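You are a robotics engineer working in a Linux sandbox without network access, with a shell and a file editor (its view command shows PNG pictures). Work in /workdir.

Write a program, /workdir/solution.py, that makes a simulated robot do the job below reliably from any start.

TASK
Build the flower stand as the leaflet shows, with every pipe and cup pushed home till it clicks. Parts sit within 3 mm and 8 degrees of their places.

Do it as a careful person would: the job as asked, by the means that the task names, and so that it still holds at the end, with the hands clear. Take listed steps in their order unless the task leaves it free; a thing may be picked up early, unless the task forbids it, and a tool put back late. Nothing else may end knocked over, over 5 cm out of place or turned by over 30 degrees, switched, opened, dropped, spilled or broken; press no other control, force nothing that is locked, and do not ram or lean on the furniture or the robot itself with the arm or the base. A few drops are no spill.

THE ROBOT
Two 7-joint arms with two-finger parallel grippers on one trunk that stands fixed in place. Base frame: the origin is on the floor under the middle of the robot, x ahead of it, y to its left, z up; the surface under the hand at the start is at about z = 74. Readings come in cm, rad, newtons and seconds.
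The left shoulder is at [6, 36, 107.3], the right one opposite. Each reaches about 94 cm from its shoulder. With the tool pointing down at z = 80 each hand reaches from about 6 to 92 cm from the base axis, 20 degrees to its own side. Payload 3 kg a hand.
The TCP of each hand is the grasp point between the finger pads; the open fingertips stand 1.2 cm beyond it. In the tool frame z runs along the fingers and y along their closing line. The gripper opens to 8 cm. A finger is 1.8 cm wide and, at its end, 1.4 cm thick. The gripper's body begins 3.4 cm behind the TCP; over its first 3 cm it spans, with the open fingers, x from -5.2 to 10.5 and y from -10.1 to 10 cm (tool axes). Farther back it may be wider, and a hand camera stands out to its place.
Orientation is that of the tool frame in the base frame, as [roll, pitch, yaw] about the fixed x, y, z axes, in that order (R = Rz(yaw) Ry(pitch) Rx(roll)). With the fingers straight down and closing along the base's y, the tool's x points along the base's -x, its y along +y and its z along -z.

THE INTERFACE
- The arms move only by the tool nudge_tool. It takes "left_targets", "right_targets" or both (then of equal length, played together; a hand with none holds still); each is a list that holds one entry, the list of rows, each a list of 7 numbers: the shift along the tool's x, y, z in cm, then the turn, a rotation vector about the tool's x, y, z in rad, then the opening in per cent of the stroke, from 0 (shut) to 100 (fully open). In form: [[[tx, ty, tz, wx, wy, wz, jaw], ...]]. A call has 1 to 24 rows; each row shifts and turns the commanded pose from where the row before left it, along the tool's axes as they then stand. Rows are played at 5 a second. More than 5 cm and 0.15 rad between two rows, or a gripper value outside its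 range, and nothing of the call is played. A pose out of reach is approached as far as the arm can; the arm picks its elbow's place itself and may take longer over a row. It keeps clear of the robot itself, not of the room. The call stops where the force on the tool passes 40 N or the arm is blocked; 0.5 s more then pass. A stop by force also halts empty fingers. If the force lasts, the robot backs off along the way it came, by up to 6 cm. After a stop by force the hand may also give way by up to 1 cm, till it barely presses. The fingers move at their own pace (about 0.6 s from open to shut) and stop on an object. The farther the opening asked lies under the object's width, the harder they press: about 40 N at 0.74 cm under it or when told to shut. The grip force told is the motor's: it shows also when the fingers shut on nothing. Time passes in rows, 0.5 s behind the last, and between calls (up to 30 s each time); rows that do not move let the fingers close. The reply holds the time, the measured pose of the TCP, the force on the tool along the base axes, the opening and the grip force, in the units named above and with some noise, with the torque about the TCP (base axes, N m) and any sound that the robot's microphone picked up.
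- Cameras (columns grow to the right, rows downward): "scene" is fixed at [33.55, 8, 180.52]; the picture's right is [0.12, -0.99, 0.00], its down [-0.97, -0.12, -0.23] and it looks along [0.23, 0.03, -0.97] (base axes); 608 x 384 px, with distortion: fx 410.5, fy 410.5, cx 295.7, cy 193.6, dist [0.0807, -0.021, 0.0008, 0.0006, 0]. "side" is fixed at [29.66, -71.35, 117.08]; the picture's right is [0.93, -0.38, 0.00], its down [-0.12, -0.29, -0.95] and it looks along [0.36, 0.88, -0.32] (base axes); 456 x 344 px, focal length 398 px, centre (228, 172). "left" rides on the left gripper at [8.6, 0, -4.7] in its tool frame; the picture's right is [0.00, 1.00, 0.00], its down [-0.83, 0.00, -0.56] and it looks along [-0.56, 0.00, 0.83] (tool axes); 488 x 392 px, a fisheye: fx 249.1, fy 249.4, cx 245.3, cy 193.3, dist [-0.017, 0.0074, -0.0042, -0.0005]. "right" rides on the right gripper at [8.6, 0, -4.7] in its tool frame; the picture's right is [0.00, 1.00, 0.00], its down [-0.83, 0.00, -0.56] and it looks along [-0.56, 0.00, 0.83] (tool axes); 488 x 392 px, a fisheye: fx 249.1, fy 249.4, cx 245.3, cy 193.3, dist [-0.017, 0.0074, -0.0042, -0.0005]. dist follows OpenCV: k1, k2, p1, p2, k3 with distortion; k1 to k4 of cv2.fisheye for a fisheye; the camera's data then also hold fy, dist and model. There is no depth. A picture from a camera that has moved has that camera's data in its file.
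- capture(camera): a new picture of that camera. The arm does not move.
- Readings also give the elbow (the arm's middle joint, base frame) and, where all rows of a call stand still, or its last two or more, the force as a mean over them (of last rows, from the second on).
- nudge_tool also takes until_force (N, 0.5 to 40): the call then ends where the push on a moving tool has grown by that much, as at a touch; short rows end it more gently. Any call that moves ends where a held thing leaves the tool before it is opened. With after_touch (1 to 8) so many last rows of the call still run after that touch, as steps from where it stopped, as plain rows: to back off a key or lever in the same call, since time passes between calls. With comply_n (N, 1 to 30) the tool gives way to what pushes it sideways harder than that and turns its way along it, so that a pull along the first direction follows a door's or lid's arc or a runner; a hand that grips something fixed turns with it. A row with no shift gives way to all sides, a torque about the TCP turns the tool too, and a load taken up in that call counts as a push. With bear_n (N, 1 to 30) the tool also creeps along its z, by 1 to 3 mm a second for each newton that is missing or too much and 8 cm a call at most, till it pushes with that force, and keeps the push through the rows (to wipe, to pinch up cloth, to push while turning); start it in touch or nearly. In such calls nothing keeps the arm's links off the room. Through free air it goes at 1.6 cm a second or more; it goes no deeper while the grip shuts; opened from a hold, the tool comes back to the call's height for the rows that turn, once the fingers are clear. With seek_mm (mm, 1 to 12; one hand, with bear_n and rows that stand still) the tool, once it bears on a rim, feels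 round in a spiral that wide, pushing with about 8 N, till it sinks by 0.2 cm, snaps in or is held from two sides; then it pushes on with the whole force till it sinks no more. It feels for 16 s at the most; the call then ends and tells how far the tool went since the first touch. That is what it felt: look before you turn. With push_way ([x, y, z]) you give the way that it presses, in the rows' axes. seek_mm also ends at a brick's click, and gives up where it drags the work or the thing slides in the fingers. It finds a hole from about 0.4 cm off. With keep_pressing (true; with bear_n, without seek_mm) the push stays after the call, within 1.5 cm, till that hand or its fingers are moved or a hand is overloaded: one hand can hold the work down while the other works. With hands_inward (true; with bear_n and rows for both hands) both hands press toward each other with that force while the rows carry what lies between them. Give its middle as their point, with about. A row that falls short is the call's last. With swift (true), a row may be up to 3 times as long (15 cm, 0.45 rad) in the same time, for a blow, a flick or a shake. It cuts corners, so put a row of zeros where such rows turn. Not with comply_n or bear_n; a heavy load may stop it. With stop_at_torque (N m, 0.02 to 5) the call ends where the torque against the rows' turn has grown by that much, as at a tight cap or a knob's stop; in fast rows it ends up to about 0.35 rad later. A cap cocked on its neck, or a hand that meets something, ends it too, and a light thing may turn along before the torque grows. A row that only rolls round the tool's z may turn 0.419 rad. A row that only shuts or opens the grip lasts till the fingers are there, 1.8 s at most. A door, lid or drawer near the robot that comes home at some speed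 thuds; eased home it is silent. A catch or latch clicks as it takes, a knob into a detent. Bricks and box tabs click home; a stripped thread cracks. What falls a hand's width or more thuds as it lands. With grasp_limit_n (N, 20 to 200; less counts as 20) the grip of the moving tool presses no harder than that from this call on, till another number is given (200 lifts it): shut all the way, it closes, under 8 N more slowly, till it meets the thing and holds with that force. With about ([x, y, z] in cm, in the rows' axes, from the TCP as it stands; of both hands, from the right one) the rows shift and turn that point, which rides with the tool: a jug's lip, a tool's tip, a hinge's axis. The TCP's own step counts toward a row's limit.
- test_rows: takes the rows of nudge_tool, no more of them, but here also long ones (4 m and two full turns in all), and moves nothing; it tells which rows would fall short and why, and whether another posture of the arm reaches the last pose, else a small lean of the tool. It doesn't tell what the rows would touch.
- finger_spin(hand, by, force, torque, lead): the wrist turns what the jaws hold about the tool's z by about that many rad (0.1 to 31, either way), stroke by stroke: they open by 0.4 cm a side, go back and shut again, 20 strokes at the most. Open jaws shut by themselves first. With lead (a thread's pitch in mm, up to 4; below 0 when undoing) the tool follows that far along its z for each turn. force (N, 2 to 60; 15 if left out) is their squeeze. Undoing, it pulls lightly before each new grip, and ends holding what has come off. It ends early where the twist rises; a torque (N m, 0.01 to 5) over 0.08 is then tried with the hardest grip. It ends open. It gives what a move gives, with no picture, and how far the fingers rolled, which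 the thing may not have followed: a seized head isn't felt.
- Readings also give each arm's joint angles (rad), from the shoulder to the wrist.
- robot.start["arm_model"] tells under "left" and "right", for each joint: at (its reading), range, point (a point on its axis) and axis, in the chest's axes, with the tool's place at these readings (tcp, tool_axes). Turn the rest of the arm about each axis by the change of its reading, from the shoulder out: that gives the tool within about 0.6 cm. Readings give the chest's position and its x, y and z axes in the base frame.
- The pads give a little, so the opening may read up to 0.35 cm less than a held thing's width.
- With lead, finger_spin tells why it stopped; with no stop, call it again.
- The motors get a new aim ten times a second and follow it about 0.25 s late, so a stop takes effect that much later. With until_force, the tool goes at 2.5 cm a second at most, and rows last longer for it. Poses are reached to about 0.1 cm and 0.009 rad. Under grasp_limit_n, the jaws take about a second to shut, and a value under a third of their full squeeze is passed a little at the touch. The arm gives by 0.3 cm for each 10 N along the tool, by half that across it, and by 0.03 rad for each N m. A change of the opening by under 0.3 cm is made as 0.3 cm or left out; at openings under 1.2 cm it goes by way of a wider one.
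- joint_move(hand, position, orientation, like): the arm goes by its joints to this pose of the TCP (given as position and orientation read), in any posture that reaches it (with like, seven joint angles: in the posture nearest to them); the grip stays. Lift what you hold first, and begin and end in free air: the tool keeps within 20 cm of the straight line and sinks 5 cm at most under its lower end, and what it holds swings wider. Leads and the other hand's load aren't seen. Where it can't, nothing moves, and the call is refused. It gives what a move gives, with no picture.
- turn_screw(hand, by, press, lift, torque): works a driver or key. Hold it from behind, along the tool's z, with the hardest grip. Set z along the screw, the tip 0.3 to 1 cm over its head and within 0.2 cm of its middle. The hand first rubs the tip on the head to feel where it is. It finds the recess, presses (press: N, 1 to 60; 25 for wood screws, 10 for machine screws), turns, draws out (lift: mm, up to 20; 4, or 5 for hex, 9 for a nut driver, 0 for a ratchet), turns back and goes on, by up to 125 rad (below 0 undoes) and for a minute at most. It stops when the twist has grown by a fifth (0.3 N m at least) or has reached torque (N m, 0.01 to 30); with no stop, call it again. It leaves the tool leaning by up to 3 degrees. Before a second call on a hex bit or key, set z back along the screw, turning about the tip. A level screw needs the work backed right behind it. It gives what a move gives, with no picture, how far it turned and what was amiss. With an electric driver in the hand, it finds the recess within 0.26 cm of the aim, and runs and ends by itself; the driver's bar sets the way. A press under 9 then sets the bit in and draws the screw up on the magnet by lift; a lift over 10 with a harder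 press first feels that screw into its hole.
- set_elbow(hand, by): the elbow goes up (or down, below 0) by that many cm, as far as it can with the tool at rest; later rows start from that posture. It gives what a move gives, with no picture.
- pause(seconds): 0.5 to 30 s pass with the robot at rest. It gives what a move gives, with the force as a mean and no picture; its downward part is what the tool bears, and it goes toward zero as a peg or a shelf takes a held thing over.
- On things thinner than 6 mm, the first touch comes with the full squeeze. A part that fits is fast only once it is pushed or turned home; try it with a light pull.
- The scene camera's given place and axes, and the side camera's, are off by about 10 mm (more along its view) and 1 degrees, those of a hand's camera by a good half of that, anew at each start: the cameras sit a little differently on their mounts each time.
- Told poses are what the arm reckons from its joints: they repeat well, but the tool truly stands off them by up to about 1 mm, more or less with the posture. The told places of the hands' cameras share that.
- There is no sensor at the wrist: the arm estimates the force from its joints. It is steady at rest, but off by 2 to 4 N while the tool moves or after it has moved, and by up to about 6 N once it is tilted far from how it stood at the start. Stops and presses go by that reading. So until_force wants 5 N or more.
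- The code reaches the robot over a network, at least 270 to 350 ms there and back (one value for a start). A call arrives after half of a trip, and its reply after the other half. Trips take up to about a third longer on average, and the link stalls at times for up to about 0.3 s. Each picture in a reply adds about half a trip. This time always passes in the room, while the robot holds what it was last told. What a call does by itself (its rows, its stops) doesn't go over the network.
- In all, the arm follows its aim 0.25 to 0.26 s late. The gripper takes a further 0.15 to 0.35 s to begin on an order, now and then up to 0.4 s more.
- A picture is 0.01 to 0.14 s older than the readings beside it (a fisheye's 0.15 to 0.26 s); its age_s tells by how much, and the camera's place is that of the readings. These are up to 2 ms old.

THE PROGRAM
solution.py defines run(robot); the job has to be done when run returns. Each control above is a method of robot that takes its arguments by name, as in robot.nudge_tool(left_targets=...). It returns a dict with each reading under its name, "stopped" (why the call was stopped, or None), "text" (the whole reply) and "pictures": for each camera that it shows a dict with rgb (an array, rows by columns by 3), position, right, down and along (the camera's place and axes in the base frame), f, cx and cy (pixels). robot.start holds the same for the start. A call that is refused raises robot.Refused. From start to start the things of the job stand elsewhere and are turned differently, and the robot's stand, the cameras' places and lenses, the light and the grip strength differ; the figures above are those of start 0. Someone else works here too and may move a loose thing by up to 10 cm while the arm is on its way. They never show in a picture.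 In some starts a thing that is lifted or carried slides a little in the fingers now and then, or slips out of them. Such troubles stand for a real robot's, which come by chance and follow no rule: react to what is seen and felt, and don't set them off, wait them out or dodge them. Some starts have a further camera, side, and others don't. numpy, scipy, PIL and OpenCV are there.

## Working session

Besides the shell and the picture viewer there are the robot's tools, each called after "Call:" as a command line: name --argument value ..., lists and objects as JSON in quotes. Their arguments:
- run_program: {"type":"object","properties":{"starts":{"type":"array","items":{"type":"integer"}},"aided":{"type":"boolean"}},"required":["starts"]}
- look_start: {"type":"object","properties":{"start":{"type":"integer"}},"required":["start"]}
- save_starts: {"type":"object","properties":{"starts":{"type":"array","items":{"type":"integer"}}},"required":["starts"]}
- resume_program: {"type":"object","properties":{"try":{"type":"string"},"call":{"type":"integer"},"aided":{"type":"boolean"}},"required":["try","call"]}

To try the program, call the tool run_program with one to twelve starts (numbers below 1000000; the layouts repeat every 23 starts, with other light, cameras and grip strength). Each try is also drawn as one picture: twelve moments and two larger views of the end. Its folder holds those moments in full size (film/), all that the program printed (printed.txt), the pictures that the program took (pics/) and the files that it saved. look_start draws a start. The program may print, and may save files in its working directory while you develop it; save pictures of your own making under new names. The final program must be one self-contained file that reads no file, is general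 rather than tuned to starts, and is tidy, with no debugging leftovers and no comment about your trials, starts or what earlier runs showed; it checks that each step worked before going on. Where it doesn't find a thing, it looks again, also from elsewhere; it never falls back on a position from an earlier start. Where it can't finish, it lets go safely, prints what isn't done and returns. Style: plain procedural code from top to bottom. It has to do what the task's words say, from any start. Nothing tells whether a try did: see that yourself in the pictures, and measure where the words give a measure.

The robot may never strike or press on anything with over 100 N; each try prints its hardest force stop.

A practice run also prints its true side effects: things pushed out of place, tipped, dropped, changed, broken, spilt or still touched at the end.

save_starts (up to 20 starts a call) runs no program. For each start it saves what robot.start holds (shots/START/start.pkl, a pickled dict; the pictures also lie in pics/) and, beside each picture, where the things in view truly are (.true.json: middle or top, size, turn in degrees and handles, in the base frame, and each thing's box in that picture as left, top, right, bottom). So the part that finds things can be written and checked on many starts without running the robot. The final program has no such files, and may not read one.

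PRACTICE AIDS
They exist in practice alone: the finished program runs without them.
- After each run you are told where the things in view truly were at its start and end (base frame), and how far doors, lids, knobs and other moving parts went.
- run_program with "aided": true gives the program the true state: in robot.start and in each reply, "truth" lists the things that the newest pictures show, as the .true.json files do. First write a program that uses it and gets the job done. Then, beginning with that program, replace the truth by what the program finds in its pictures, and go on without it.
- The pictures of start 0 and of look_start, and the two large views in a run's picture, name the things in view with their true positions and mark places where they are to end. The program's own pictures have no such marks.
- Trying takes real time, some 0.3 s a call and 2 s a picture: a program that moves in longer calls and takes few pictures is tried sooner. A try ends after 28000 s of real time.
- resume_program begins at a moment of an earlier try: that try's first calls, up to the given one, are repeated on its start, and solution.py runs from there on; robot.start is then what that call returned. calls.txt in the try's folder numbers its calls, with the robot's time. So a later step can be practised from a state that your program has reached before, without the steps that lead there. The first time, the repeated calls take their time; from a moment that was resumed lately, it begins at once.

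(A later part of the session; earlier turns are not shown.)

Call:
run_program --starts '[0,2,7]' --aided true

```text
start 0: the program ran to its end; ended at 933 s after 501 calls; force stops 0; side effects: none; picture: runs/011_start0/film.png
truly, at the start (base frame, cm): five-way pipe hub middle [65.7, 13.4, 77.7], turned -105.0 degrees; iron ring weight middle [79.3, 11.6, 75.9], turned -102.0 degrees; stand leg middle [54.0, 36.6, 76.6], turned 0.0 degrees; stand leg middle [60.2, 36.6, 76.6], turned 0.0 degrees; stand leg middle [66.4, 36.6, 76.6], turned 0.0 degrees; stand leg middle [72.6, 36.6, 76.6], turned 0.0 degrees; grey upright pipe middle [67.7, 4.2, 76.1], turned 49.0 degrees; pipe fork middle [81.8, -17.9, 78.9], turned -168.0 degrees; long thick riser middle [57.4, 5.4, 76.1], turned -22.0 degrees; short thin riser middle [50.1, -4.0, 75.9], turned -127.0 degrees; wide flower cup middle [55.0, 18.6, 77.5], turned 46.0 degrees; narrow flower cup middle [67.6, -4.0, 76.4], turned 174.0 degrees; notched wooden rest middle [63.3, 33.2, 75.6], turned -90.0 degrees; drilled wooden block middle [66.0, -17.0, 75.7], turned -90.0 degrees; pipe work board middle [66.0, 10.0, 74.4], turned -90.0 degrees
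truly, at the end (base frame, cm): five-way pipe hub middle [66.2, 9.8, 77.7], turned 180.0 degrees; iron ring weight middle [66.2, 9.7, 79.1], turned -119.0 degrees; stand leg middle [58.5, 9.8, 76.6], turned 90.0 degrees; stand leg middle [73.9, 9.8, 76.6], turned -90.0 degrees; stand leg middle [66.2, 2.1, 76.6], turned -180.0 degrees; stand leg middle [66.2, 17.5, 76.6], turned 0.0 degrees; grey upright pipe middle [66.2, 9.8, 83.4], turned -93.0 degrees; pipe fork middle [66.3, 9.8, 90.3], turned 180.0 degrees; long thick riser middle [71.7, 9.7, 97.5], turned -90.0 degrees; short thin riser middle [50.1, -4.0, 75.9], turned -127.0 degrees; wide flower cup middle [51.1, 25.0, 77.5], turned 47.0 degrees; narrow flower cup middle [60.2, -10.9, 78.0], turned 120.0 degrees; notched wooden rest middle [63.4, 33.2, 75.6], turned -90.0 degrees
745 Setback: the fork is not where it was.
802 Setback: the long riser cannot be taken.
857 Setback: the long riser cannot be taken.
914 Setback: the long riser cannot be taken.
933 Not done: long riser, short riser, wide cup, narrow cup.
real 1830 cpu 170

start 2: the program ran to its end; ended at 935 s after 493 calls; force stops 0; side effects: none; picture: runs/011_start2/film.png
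truly, at the start (base frame, cm): five-way pipe hub middle [62.0, 4.6, 77.7], turned 8.0 degrees; iron ring weight middle [92.6, 36.7, 75.9], turned 1.0 degrees; stand leg middle [64.0, 31.6, 76.6], turned 0.0 degrees; stand leg middle [70.2, 31.6, 76.6], turned 0.0 degrees; stand leg middle [76.4, 31.6, 76.6], turned 0.0 degrees; stand leg middle [82.6, 31.6, 76.6], turned 0.0 degrees; grey upright pipe middle [65.6, 16.5, 76.1], turned 26.0 degrees; pipe fork middle [83.7, 2.4, 76.3], turned -94.0 degrees; long thick riser middle [63.5, -7.8, 76.1], turned 7.0 degrees; short thin riser middle [60.3, -27.0, 75.9], turned -155.0 degrees; wide flower cup middle [76.0, -17.0, 77.5], turned -90.0 degrees; narrow flower cup middle [74.3, -8.7, 76.4], turned 66.0 degrees; drilled wooden block middle [76.0, -22.0, 75.7], turned -90.0 degrees; notched wooden rest middle [73.3, 28.2, 75.6], turned -90.0 degrees; pipe work board middle [76.0, 5.0, 74.4], turned -90.0 degrees
truly, at the end (base frame, cm): five-way pipe hub middle [74.0, 14.0, 77.7], turned -108.0 degrees; iron ring weight middle [74.0, 14.0, 79.1], turned -3.0 degrees; stand leg middle [71.5, 6.7, 76.6], turned 162.0 degrees; stand leg middle [81.3, 11.5, 76.6], turned -108.0 degrees; stand leg middle [66.6, 16.4, 76.6], turned 72.0 degrees; stand leg middle [76.4, 21.3, 76.6], turned -18.0 degrees; grey upright pipe middle [74.0, 14.0, 83.4], turned 115.0 degrees; pipe fork middle [74.0, 13.9, 90.3], turned 162.0 degrees; long thick riser middle [79.2, 12.2, 97.4], turned 75.0 degrees; short thin riser middle [68.7, 15.7, 95.8], turned -144.0 degrees; wide flower cup middle [76.0, -16.9, 77.5], turned -90.0 degrees; narrow flower cup middle [66.9, -19.1, 78.0], turned 90.0 degrees
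718 Setback: the short riser did not click.
774 I do not see the hub.
774 Setback: the short riser cannot be taken.
842 I do not see the hub.
842 Setback: the short riser cannot be taken.
909 Setback: the short riser cannot be taken.
935 Not done: short riser, wide cup, narrow cup.
real 1863 cpu 92

start 7: the program ran to its end; ended at 1002 s after 497 calls; force stops 0; side effects: none; picture: runs/011_start7/film.png
truly, at the start (base frame, cm): five-way pipe hub middle [55.3, -8.0, 77.7], turned -90.0 degrees; iron ring weight middle [71.9, 8.6, 75.9], turned 83.0 degrees; stand leg middle [49.0, 26.6, 76.6], turned 0.0 degrees; stand leg middle [55.2, 26.6, 76.6], turned 0.0 degrees; stand leg middle [61.4, 26.6, 76.6], turned 0.0 degrees; stand leg middle [67.6, 26.6, 76.6], turned 0.0 degrees; grey upright pipe middle [62.5, -7.2, 76.1], turned -13.0 degrees; pipe fork middle [79.4, -29.7, 75.8], turned -84.0 degrees; long thick riser middle [47.4, -38.4, 75.8], turned -15.0 degrees; short thin riser middle [47.5, -3.0, 75.9], turned -124.0 degrees; wide flower cup middle [61.9, -43.4, 76.6], turned 102.0 degrees; narrow flower cup middle [45.6, -15.5, 76.4], turned -17.0 degrees; notched wooden rest middle [58.3, 23.2, 75.6], turned -90.0 degrees; drilled wooden block middle [61.0, -27.0, 75.7], turned -90.0 degrees; pipe work board middle [61.0, 0.0, 74.4], turned -90.0 degrees; flower stand leaflet middle [92.4, 6.5, 87.3], turned -82.0 degrees
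truly, at the end (base frame, cm): five-way pipe hub middle [63.1, 1.5, 77.7], turned -180.0 degrees; iron ring weight middle [63.1, 1.5, 79.1], turned 9.0 degrees; stand leg middle [70.8, 1.6, 76.6], turned -90.0 degrees; stand leg middle [63.1, -6.2, 76.6], turned -180.0 degrees; stand leg middle [55.4, 1.5, 76.6], turned 90.0 degrees; stand leg middle [63.0, 9.2, 76.6], turned 0.0 degrees; grey upright pipe middle [63.1, 1.5, 83.4], turned -33.0 degrees; pipe fork middle [63.2, 1.5, 90.3], turned -178.0 degrees; long thick riser middle [68.6, 1.7, 97.4], turned -68.0 degrees; short thin riser middle [57.6, 1.4, 95.8], turned -161.0 degrees; wide flower cup middle [68.6, 1.7, 103.1], turned 162.0 degrees; narrow flower cup middle [57.6, 1.4, 99.9], turned 15.0 degrees; red lead middle [71.7, -54.5, 74.3]; white lead middle [71.7, -69.5, 74.3]; drilled wooden block middle [61.0, -27.0, 75.7], turned -90.0 degrees
496 Setback: the leg 4 does not go in.
1002 The flower stand is built.
real 2092 cpu 111
```

```bash
cd /workdir; cat tmp/mock1.txt | cut -c1-330; grep -v "neighbour\|confirm" runs/011_start0/notes.txt | cut -c1-170
```

```text
1 cpu 115 robot 610 calls 205 site [4. 0.] 90 | up:3.4 > ri:4.2 > hu.0.3 > hu:1.0 le.0.8 up:1.4 ri.1.9 fo:0.3 fo.0.6 lo.3.4 sh:1.2 [Setback: the left arm has no clear way.] sh:1.3 wi:0.4 na:1.0
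2 cpu 33 robot 647 calls 214 site [-4.  5.] 60 | lo.3.9 > up.3.1 > fo:3.9 > hu.0.4 > hu:1.0 le.0.8 up.1.1 ri.2.4 fo:1.2 fo.0.6 lo.1.2 sh.3.6 wi:0.4 na:4.2
3 cpu 350 robot 56 calls 24 site [ 0. -0.] 90 | na.2.2 > [Setback: the ring cannot be taken.] [Setback: the ring cannot be taken.] [Setback: the ring cannot be taken.] [Not done: leg 1, leg 2, leg 3, leg 4, upright, ring, fork, long riser, short riser, wide cup, narrow cup.]
4 cpu 563 robot 132 calls 48 site [-0.  0.] 90 | wi:1.1 > na.1.8 > fo:3.1 > [Setback: the ring cannot be taken.] [Setback: the ring cannot be taken.] [Setback: the ring cannot be taken.] [Not done: leg 1, leg 2, leg 3, leg 4, upright, ring, fork, long riser, short riser, wide cup, narrow cup.]
5 cpu 23 robot 432 calls 148 site [2. 2.] 90 | up.2.5 > fo:2.5 > sh:2.6 > hu:0.3 > hu:1.0 le.1.1 up.0.9 ri.2.1 [Setback: the left arm has no clear way.] [   !! out of reach] [   !! out of reach] [   !! out of reach] [   !! out of reach] [   !! out of reach] [   !! out of reach] [   !! out of reach] [   !! out of reach] [   !! ou
6 cpu 41 robot 621 calls 208 site [4. 5.] 60 | wi.1.1 > hu:0.3 > hu:1.0 le.0.9 up.0.6 ri.4.6 > ri:3.4 fo:1.4 fo:0.6 lo:5.0 > lo:0.8 sh:2.4 wi.0.4 na:1.5
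7 cpu 82 robot 621 calls 205 site [2. 2.] 90 | up:2.1 > ri.3.7 > hu.0.3 > hu:1.0 le.1.1 up:1.0 ri.1.7 fo:1.1 fo.0.6 lo:1.7 sh:1.7 wi:0.4 na.1.3
8 cpu 119 robot 633 calls 212 site [2. 1.] 90 | wi.1.0 > fo.3.6 > ri:7.5 > hu:0.3 > hu:1.0 le.0.8 up:2.1 ri.1.9 fo.1.2 fo.0.6 lo:1.7 sh.1.5 wi:0.3 na:0.7
9 cpu 184 robot 62 calls 23 site [-2.  4.] 60 | ri.3.6 [Setback: the left arm has no clear way.] [Setback: the ring cannot be taken.] [Setback: the ring cannot be taken.] [Not done: leg 1, leg 2, leg 3, leg 4, upright, ring, fork, long riser, short riser, wide cup, narrow cup.]
10 cpu 46 robot 641 calls 213 site [2. 3.] 90 | wi.0.9 > up:2.7 > ri.3.7 > hu:0.3 > hu:1.0 le.0.9 up:1.2 ri.1.7 fo:0.8 fo.0.6 lo.1.3 sh:1.2 wi.0.3 na:0.9
11 cpu 33 robot 683 calls 225 site [-4.  3.] 90 | up:3.8 > lo.3.7 > sh:2.3 > hu.0.3 > hu:1.0 le.0.7 up:2.1 ri.4.1 fo:4.3 > fo:1.5 fo.0.6 lo.1.2 sh:0.9 wi:0.5 na:2.6
12 cpu 150 robot 629 calls 212 site [4. 1.] 90 | na:2.1 > up.2.9 > ri:4.7 > hu:0.4 > hu:1.0 le.1.7 up:1.2 [   !! out of reach] [   !! out of reach] [   !! out of reach] [   !! out of reach] [   !! out of reach] [   !! out of reach] [   !! out of reach] ri:1.7 fo:0.3 fo:0.6 lo:0.9 sh:1.5 wi.0.4 na.0.5
13 cpu 42 robot 681 calls 220 site [-4.  1.] 90 | wi:1.0 > up.3.3 > lo.4.1 > hu.0.3 > hu:1.0 le.0.8 up.1.2 ri:2.4 fo:5.2 > fo.1.2 fo.0.6 lo.1.8 sh.2.5 wi:0.3 na.1.6
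14 cpu 85 robot 565 calls 190 site [4. 4.] 60 | ri:4.1 > hu:0.3 > hu:1.0 le.1.1 up:0.8 ri.1.7 fo:0.4 fo.0.6 lo.1.4 sh.1.3 wi:0.5 na:0.8
  49 v13 found block 0.78 [ 66.18 -16.95  75.62] 0.31
  49 v13 found leg 1 0.88 [60.3  36.68 76.59] 89.89
  49 v13 found leg 2 0.85 [66.5  36.68 76.64] 90.07
  49 v13 found leg 3 0.84 [54.11 36.67 76.56] 90.03
  49 v13 found leg 4 0.78 [72.7  36.69 76.63] 90.1
  49 v13 found hub 0.67 [65.8  13.44 77.83] 0.4
  49 v13 found wide cup 0.74 [55.12 18.63 77.45] 0.34
  49 v13 found narrow cup 0.77 [67.74 -4.04 76.45] 71.93
  49 v13 found ring 0.83 [79.41 11.65 76.02] 1.81
  49 v13 found upright 0.78 [67.82  4.18 76.15] 86.24
  49 v13 found fork 0.6 [ 81.94 -17.93  78.92] 0.45
  49 v13 found long riser 0.75 [57.6   5.43 76.09] 87.13
  49 v13 found short riser 0.73 [50.24 -4.01 75.96] 84.0
  49 v13 Putting the wide cup aside.
  81 v13 pick wide cup right 0.86 [55.01 18.64 79.72] 0.75 [51.12 24.98 79.83] 0.0
  93 v15 pick correction wide cup [-0.01 -0.01  0.05]
  99 v16 hold wide cup 0.53 [0.02 0.01 0.03] [ 0.26 -0.16  0.01]
 109 v16 Putting the narrow cup aside.
 109 v16 pick narrow cup right 1.43 [67.84 -2.29 77.33] 2.88 [ 61.71 -10.12  78.93] 3.01
 120 v18 pick correction narrow cup [ 0.02  0.05 -0.05]
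 127 v19 hold narrow cup 0.92 [-0.04 -0.05 -0.01] [-0.05  0.59  0.16]
 138 v19 Putting the long riser aside.
 145 v19 pick long riser left 3.46 [55.43  2.45 76.91] 32.92 [ 69.75 -17.01  78.5 ] 33.0
 154 v21 pick correction long riser [-0.01  0.04 -0.05]
 167 v22 hold long riser 0.73 [-0.11 -0.06 -0.25] [ 0.4  -3.32 -0.58]
 178 v22 Putting the upright aside.
 189 v22 pick upright right 3.01 [64.69  5.67 76.91] 18.16 [ 63.6  -38.01  76.05] 18.0
 201 v24 pick correction upright [-0.01  0.09  0.03]
 213 v25 hold upright 0.95 [ 0.49  0.03 -0.03] [ 0.03 -3.75  0.01]
 223 v25 Putting the ring aside.
 223 v25 pick ring right 5.36 [78.88 11.38 76.88] 43.9 [ 74.88 -10.52  78.45] 46.0
 266 v27 pick correction ring [-0.07 -0.02 -0.06]
 276 v28 hold ring 0.88 [ 0.02 -0.03 -0.02] [-0.12  0.   -0.12]
 293 v28 pick hub left 0.32 [65.72 13.44 80.01] 0.16 [66.15  9.99 79.93] 0.0
 303 v30 pick correction hub [-0.01 -0.05 -0.01]
 310 v31 hold hub 0.67 [-0.07 -0.08  0.02] [0.46 2.29 0.01]
 326 v31 pick hub right 1.02 [66.23  7.21 77.03] 11.83 [66.15  7.22 77.12] 12.0
 336 v33 pick correction hub [ 0.14  0.   -0.03]
 340 v33 pick leg 1 left 0.73 [60.18 38.05 77.23] 29.82 [66.14 19.03 77.36] 30.18
 348 v35 pick correction leg 1 [-0.03 -0.01 -0.  ]
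 355 v36 hold leg 1 0.92 [-0.06 -0.04  0.01] [ 0.09  0.45 -0.16]
 355 v36 seat leg 1 0.71 [66.23 11.76 76.84] [ 0.08 -0.01  0.11]
 358 v37 hold leg 1 0.95 [-0.03  0.    0.01] [ 0.02 -0.25 -0.03]
 358 v37 seat leg 1 0.69 [66.23 11.77 76.84] [ 0.   -0.02 -0.01]
 360 v37 aim leg 1 [-0.07 -0.04  2.19] 0.11
 363 v37 probe leg 1 [-0.05 -0.03  0.22] [ 1.9  2.8 -1.1] [ 1.4  2.8 -1.3]
 363 v37   TEXT nudge_tool heard: snap
 367 v37 push leg 1 15.03 1
 382 v37 pick hub right 1.28 [63.5   9.93 77.06] 12.23 [66.16  7.22 77.12] 12.02
 391 v39 pick correction hub [-0.   -0.05 -0.11]
 400 v39 pick leg 2 left 0.68 [66.46 38.01 77.2 ] 29.6 [66.32 19.01 77.49] 29.63
 408 v41 pick correction leg 2 [-0.03  0.03 -0.01]
 414 v42 hold leg 2 0.92 [-0.03 -0.08  0.08] [ 0.06 -0.01 -0.13]
 414 v42 seat leg 2 0.72 [66.34 11.8  76.98] [0.06 0.07 0.13]
 418 v43 hold leg 2 0.95 [-0.04  0.    0.02] [ 0.01 -0.33 -0.01]
 418 v43 seat leg 2 0.69 [66.32 11.8  76.94] [-0.01 -0.02 -0.04]
 420 v43 aim leg 2 [0.02 0.02 2.25] 0.13
 423 v43 probe leg 2 [ 0.02 -0.05  0.18] [ 0.6  2.5 -1.9] [ 1.4  2.2 -2.5]
 423 v43   TEXT nudge_tool heard: snap
 427 v43 push leg 2 16.88 1
 442 v43 pick hub right 1.27 [63.51 10.05 77.05] 11.61 [66.15  7.22 77.12] 12.01
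 450 v45 pick correction hub [ 0.03  0.05 -0.11]
 459 v45 pick leg 3 left 0.75 [54.09 38.01 77.24] 29.56 [66.21 19.12 77.47] 29.8
 467 v47 pick correction leg 3 [-0.02  0.02 -0.04]
 474 v48 hold leg 3 0.89 [ 0.02 -0.06 -0.  ] [ 0.09  0.24 -0.17]
 474 v48 seat leg 3 0.69 [66.21 11.88 76.95] [0.11 0.04 0.06]
 477 v49 hold leg 3 0.93 [-0.03  0.    0.01] [-0.   -0.21  0.  ]
 477 v49 seat leg 3 0.7 [66.22 11.89 76.94] [ 0.01 -0.01 -0.02]
 479 v49 aim leg 3 [ 0.02 -0.06  2.28] 0.62
 482 v49 probe leg 3 [ 0.03 -0.03  0.16] [0.4 3.5 1.2] [0.8 3.3 0.6]
 482 v49   TEXT nudge_tool heard: snap
 486 v49 push leg 3 16.03 1
 501 v49 pick hub right 1.3 [63.47 10.12 77.06] 11.75 [66.16  7.22 77.12] 12.05
 510 v51 pick correction hub [ 0.01  0.03 -0.1 ]
 518 v51 pick leg 4 left 0.69 [72.65 38.08 77.17] 29.66 [66.11 18.95 77.42] 29.8
 526 v53 pick correction leg 4 [ 0.04  0.05 -0.03]
 533 v54 hold leg 4 0.89 [-0.03 -0.08 -0.02] [-0.02  0.38  0.02]
 533 v54 seat leg 4 0.63 [66.17 11.77 76.93] [0.05 0.08 0.11]
 536 v55 hold leg 4 0.94 [-0.01  0.    0.01] [ 0.01 -0.63 -0.01]
 536 v55 seat leg 4 0.66 [66.16 11.78 76.91] [-0.01 -0.02 -0.03]
 538 v55 aim leg 4 [-0.01 -0.03  2.31] 0.24
 541 v55 probe leg 4 [ 0.01 -0.04  0.19] [ 0.5  4.  -2.2] [2.  2.1 0.6]
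 541 v55   TEXT nudge_tool heard: snap
 546 v55 push leg 4 17.15 1
 561 v55 pick upright right 0.84 [ 63.95 -38.07  75.95] 42.03 [66.05  9.59 87.3 ] 44.18
 570 v57 pick correction upright [ 0.05 -0.    0.02]
 579 v58 hold upright 0.91 [-0.03  0.01  0.  ] [-0.15  2.03  0.15]
 579 v58 seat upright 0.64 [66.06 10.03 78.71] [-0.13  0.03 -0.14]
 583 v59 hold upright 0.92 [-0.02 -0.01  0.02] [ 0.1   0.6  -0.11]
 583 v59 seat upright 0.78 [66.07 10.04 78.63] [ 0.02  0.01 -0.08]
 585 v59 aim upright [-0.05  0.01  2.32] 0.13
 588 v59 probe upright [-0.05  0.01  0.22] [-1.3 -1.9  1.8] [-0.7 -1.1  2.7]
 588 v59   TEXT nudge_tool heard: snap
 591 v59 push upright 0.2 1
 605 v59 pick ring left 2.14 [ 74.75 -11.15  78.36] 45.55 [65.93  9.5  79.82] 46.29
 617 v61 pick correction ring [-0.02  0.06  0.05]
 624 v62 hold ring 0.84 [-0.09 -0.06 -0.05] [ 1.31 -0.57  1.37]
 624 v62 seat ring 0.68 [66.11 10.06 78.02] [0.03 0.02 0.14]
 627 v63 hold ring 0.84 [-0.01 -0.01  0.  ] [-0.26 -0.8  -0.3 ]
 627 v63 seat ring 0.67 [66.1  10.02 78.09] [-0.01 -0.03  0.07]
 629 v63 aim ring [-0.06 -0.03 10.52] 0.41
 642 v63 probe ring [ 0.06 -0.28  0.23] [-2.6  0.7 -4. ] [-2.3  1.1 -4.3]
 655 v63 pick fork right 0.57 [ 76.44 -18.98  82.13] 0.33 [60.53  9.98 93.56] 0.31
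 664 v65 pick correction fork [ 0.02 -0.02 -0.07]
 672 v66 hold fork 0.68 [-0.03  0.02  0.12] [-0.03 -1.24 -0.37]
 672 v66 seat fork 0.7 [65.98  9.73 86.26] [-0.08 -0.26 -0.08]
 675 v67 hold fork 0.68 [-0.01 -0.03  0.03] [-0.03 -0.04 -0.12]
 675 v67 seat fork 0.62 [66.01  9.74 86.21] [ 0.02  0.01 -0.05]
 677 v67 aim fork [-0.   -0.07  2.38] 0.27
 680 v67 probe fork [0.02 0.04 0.34] [-3.4 -1.   3.8] [ 0.4 -1.7  1.5]
 690 v67 pick fork left 0.57 [66.05  9.73 89.76] 9.71 [66.05  9.73 89.76] 9.71
 702 v69 pick correction fork [ 0.06  0.03 -0.1 ]
 705 v69 askew -1.03
 710 v69 push fork 1.8 0
 710 v69   TEXT nudge_tool heard: snap
 714 v69 push fork 0.6 1
 725 v69 pick long riser right 1.51 [ 70.   -16.92  78.28] 27.41 [ 71.46   9.28 101.37] 59.42
 734 v71 pick correction long riser [-0.25  0.04  0.19]
 745 v72 hold long riser 0.82 [-0.08 -0.04  0.06] [ 0.38  1.12 -0.74]
 745 v72 seat long riser 0.0 [71.42  9.8  92.49] [0. 0. 0.]
 745 v72 Setback: the fork is not where it was.
 802 v84 found long riser 0.37 [86.14 24.73 77.3 ] 86.19
 802 v84 Setback: the long riser cannot be taken.
 857 v96 found long riser 0.39 [85.75 24.54 77.56] 89.83
 857 v96 Setback: the long riser cannot be taken.
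 914 v108 found long riser 0.36 [85.79 29.8  77.6 ] 87.61
 914 v108 Setback: the long riser cannot be taken.
 933 v108 Not done: long riser, short riser, wide cup, narrow cup.
```

View /workdir/runs/011_start7/film.png

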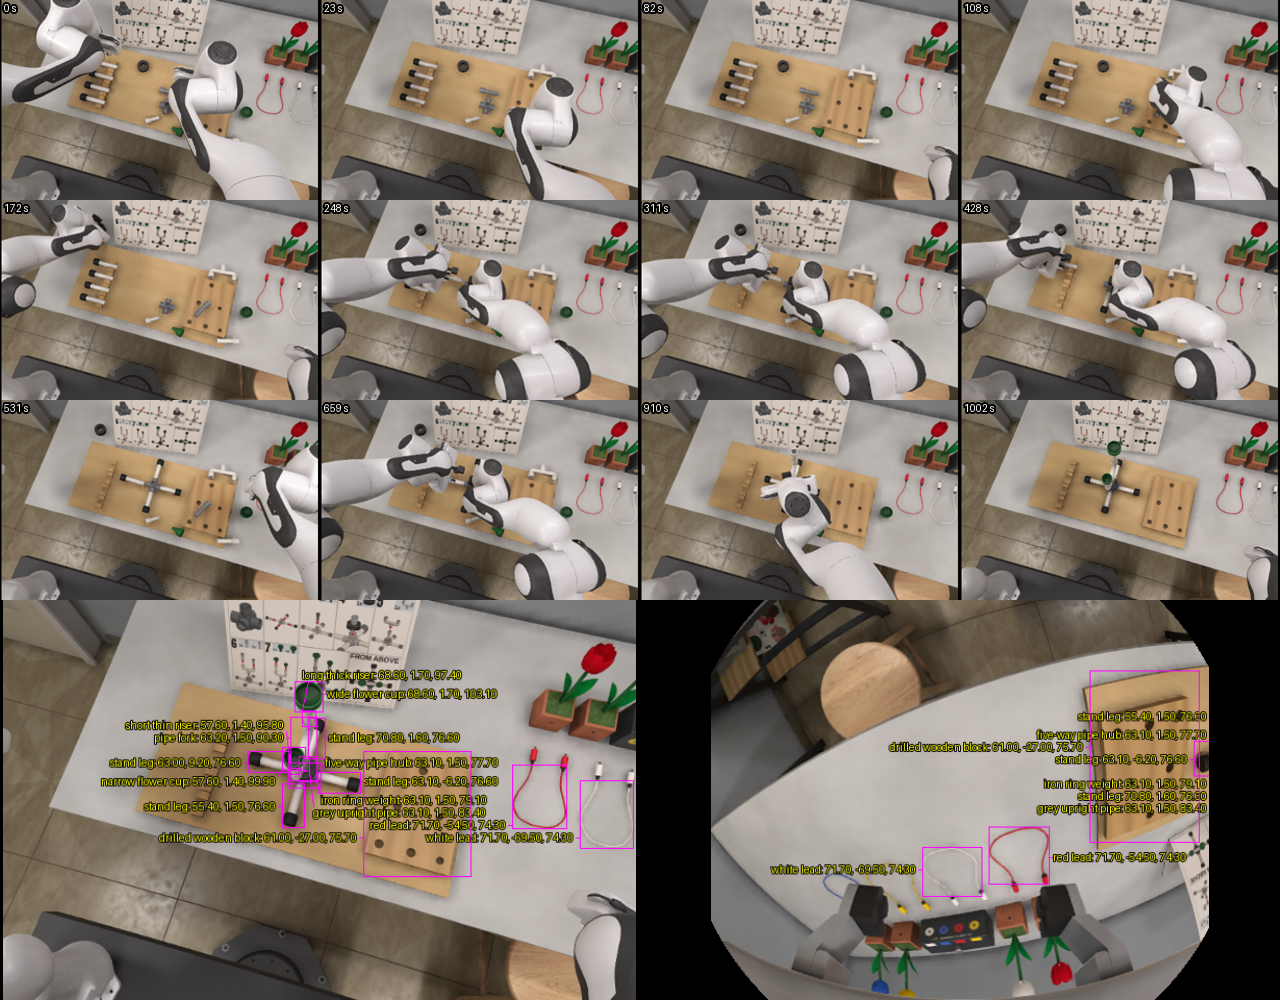

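```bash
cd /workdir; ls dev; wc -l dev/p*.py dev/tail.py dev/mock.py; ps aux | grep mock | head; cat tmp/mock1.txt | tail -40
```

```text
base0.py
build.sh
exp2_common.py
exp_common.py
lib.py
mock.py
mont.py
p1_geom.py
p2_shapes.py
p3_arm.py
p4_see.py
p5_find.py
p6_plan.py
p7_move.py
p8_job.py
t_ba.py
t_c.py
t_cal.py
t_col.py
t_det.py
t_f2.py
t_false.py
t_fing.py
t_fit.py
t_geo.py
t_gt.py
t_ik.py
t_mos.py
t_rank.py
t_shape.py
t_sift.py
t_z.py
tail.py
   57 dev/p1_geom.py
  175 dev/p2_shapes.py
   88 dev/p3_arm.py
  171 dev/p4_see.py
  269 dev/p5_find.py
  331 dev/p6_plan.py
  108 dev/p7_move.py
  347 dev/p8_job.py
   61 dev/tail.py
   54 dev/mock.py
 1661 total
agent     3855  0.0  0.0   4320  2648 ?        S    10:11   0:00 grep mock
1 cpu 115 robot 610 calls 205 site [4. 0.] 90 | up:3.4 > ri:4.2 > hu.0.3 > hu:1.0 le.0.8 up:1.4 ri.1.9 fo:0.3 fo.0.6 lo.3.4 sh:1.2 [Setback: the left arm has no clear way.] sh:1.3 wi:0.4 na:1.0
2 cpu 33 robot 647 calls 214 site [-4.  5.] 60 | lo.3.9 > up.3.1 > fo:3.9 > hu.0.4 > hu:1.0 le.0.8 up.1.1 ri.2.4 fo:1.2 fo.0.6 lo.1.2 sh.3.6 wi:0.4 na:4.2
3 cpu 350 robot 56 calls 24 site [ 0. -0.] 90 | na.2.2 > [Setback: the ring cannot be taken.] [Setback: the ring cannot be taken.] [Setback: the ring cannot be taken.] [Not done: leg 1, leg 2, leg 3, leg 4, upright, ring, fork, long riser, short riser, wide cup, narrow cup.]
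4 cpu 563 robot 132 calls 48 site [-0.  0.] 90 | wi:1.1 > na.1.8 > fo:3.1 > [Setback: the ring cannot be taken.] [Setback: the ring cannot be taken.] [Setback: the ring cannot be taken.] [Not done: leg 1, leg 2, leg 3, leg 4, upright, ring, fork, long riser, short riser, wide cup, narrow cup.]
5 cpu 23 robot 432 calls 148 site [2. 2.] 90 | up.2.5 > fo:2.5 > sh:2.6 > hu:0.3 > hu:1.0 le.1.1 up.0.9 ri.2.1 [Setback: the left arm has no clear way.] [   !! out of reach] [   !! out of reach] [   !! out of reach] [   !! out of reach] [   !! out of reach] [   !! out of reach] [   !! out of reach] [   !! out of reach] [   !! out of reach] [   !! out of reach] [   !! out of reach] [   !! out of reach] [   !! out of reach] [   !! out of reach] [   !! out of reach] [   !! out of reach] [   !! out of reach] [   !! out of reach] [   !! out of reach] [   !! out of reach] [   !! out of reach] [   !! out of reach] [   !! out of reach] [   !! out of reach] [   !! out of reach] [   !! out of reach] [   !! out of reach] [   !! out of reach] [   !! out of reach] [Setback: the ring cannot be taken.] [   !! out of reach] [   !! out of reach] [   !! out of reach] [Setback: the ring cannot be taken.] [Not done: ring, fork, long riser, short riser, wide cup, narrow cup.]
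6 cpu 41 robot 621 calls 208 site [4. 5.] 60 | wi.1.1 > hu:0.3 > hu:1.0 le.0.9 up.0.6 ri.4.6 > ri:3.4 fo:1.4 fo:0.6 lo:5.0 > lo:0.8 sh:2.4 wi.0.4 na:1.5
7 cpu 82 robot 621 calls 205 site [2. 2.] 90 | up:2.1 > ri.3.7 > hu.0.3 > hu:1.0 le.1.1 up:1.0 ri.1.7 fo:1.1 fo.0.6 lo:1.7 sh:1.7 wi:0.4 na.1.3
8 cpu 119 robot 633 calls 212 site [2. 1.] 90 | wi.1.0 > fo.3.6 > ri:7.5 > hu:0.3 > hu:1.0 le.0.8 up:2.1 ri.1.9 fo.1.2 fo.0.6 lo:1.7 sh.1.5 wi:0.3 na:0.7
9 cpu 184 robot 62 calls 23 site [-2.  4.] 60 | ri.3.6 [Setback: the left arm has no clear way.] [Setback: the ring cannot be taken.] [Setback: the ring cannot be taken.] [Not done: leg 1, leg 2, leg 3, leg 4, upright, ring, fork, long riser, short riser, wide cup, narrow cup.]
10 cpu 46 robot 641 calls 213 site [2. 3.] 90 | wi.0.9 > up:2.7 > ri.3.7 > hu:0.3 > hu:1.0 le.0.9 up:1.2 ri.1.7 fo:0.8 fo.0.6 lo.1.3 sh:1.2 wi.0.3 na:0.9
11 cpu 33 robot 683 calls 225 site [-4.  3.] 90 | up:3.8 > lo.3.7 > sh:2.3 > hu.0.3 > hu:1.0 le.0.7 up:2.1 ri.4.1 fo:4.3 > fo:1.5 fo.0.6 lo.1.2 sh:0.9 wi:0.5 na:2.6
12 cpu 150 robot 629 calls 212 site [4. 1.] 90 | na:2.1 > up.2.9 > ri:4.7 > hu:0.4 > hu:1.0 le.1.7 up:1.2 [   !! out of reach] [   !! out of reach] [   !! out of reach] [   !! out of reach] [   !! out of reach] [   !! out of reach] [   !! out of reach] ri:1.7 fo:0.3 fo:0.6 lo:0.9 sh:1.5 wi.0.4 na.0.5
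13 cpu 42 robot 681 calls 220 site [-4.  1.] 90 | wi:1.0 > up.3.3 > lo.4.1 > hu.0.3 > hu:1.0 le.0.8 up.1.2 ri:2.4 fo:5.2 > fo.1.2 fo.0.6 lo.1.8 sh.2.5 wi:0.3 na.1.6
14 cpu 85 robot 565 calls 190 site [4. 4.] 60 | ri:4.1 > hu:0.3 > hu:1.0 le.1.1 up:0.8 ri.1.7 fo:0.4 fo.0.6 lo.1.4 sh.1.3 wi:0.5 na:0.8
```

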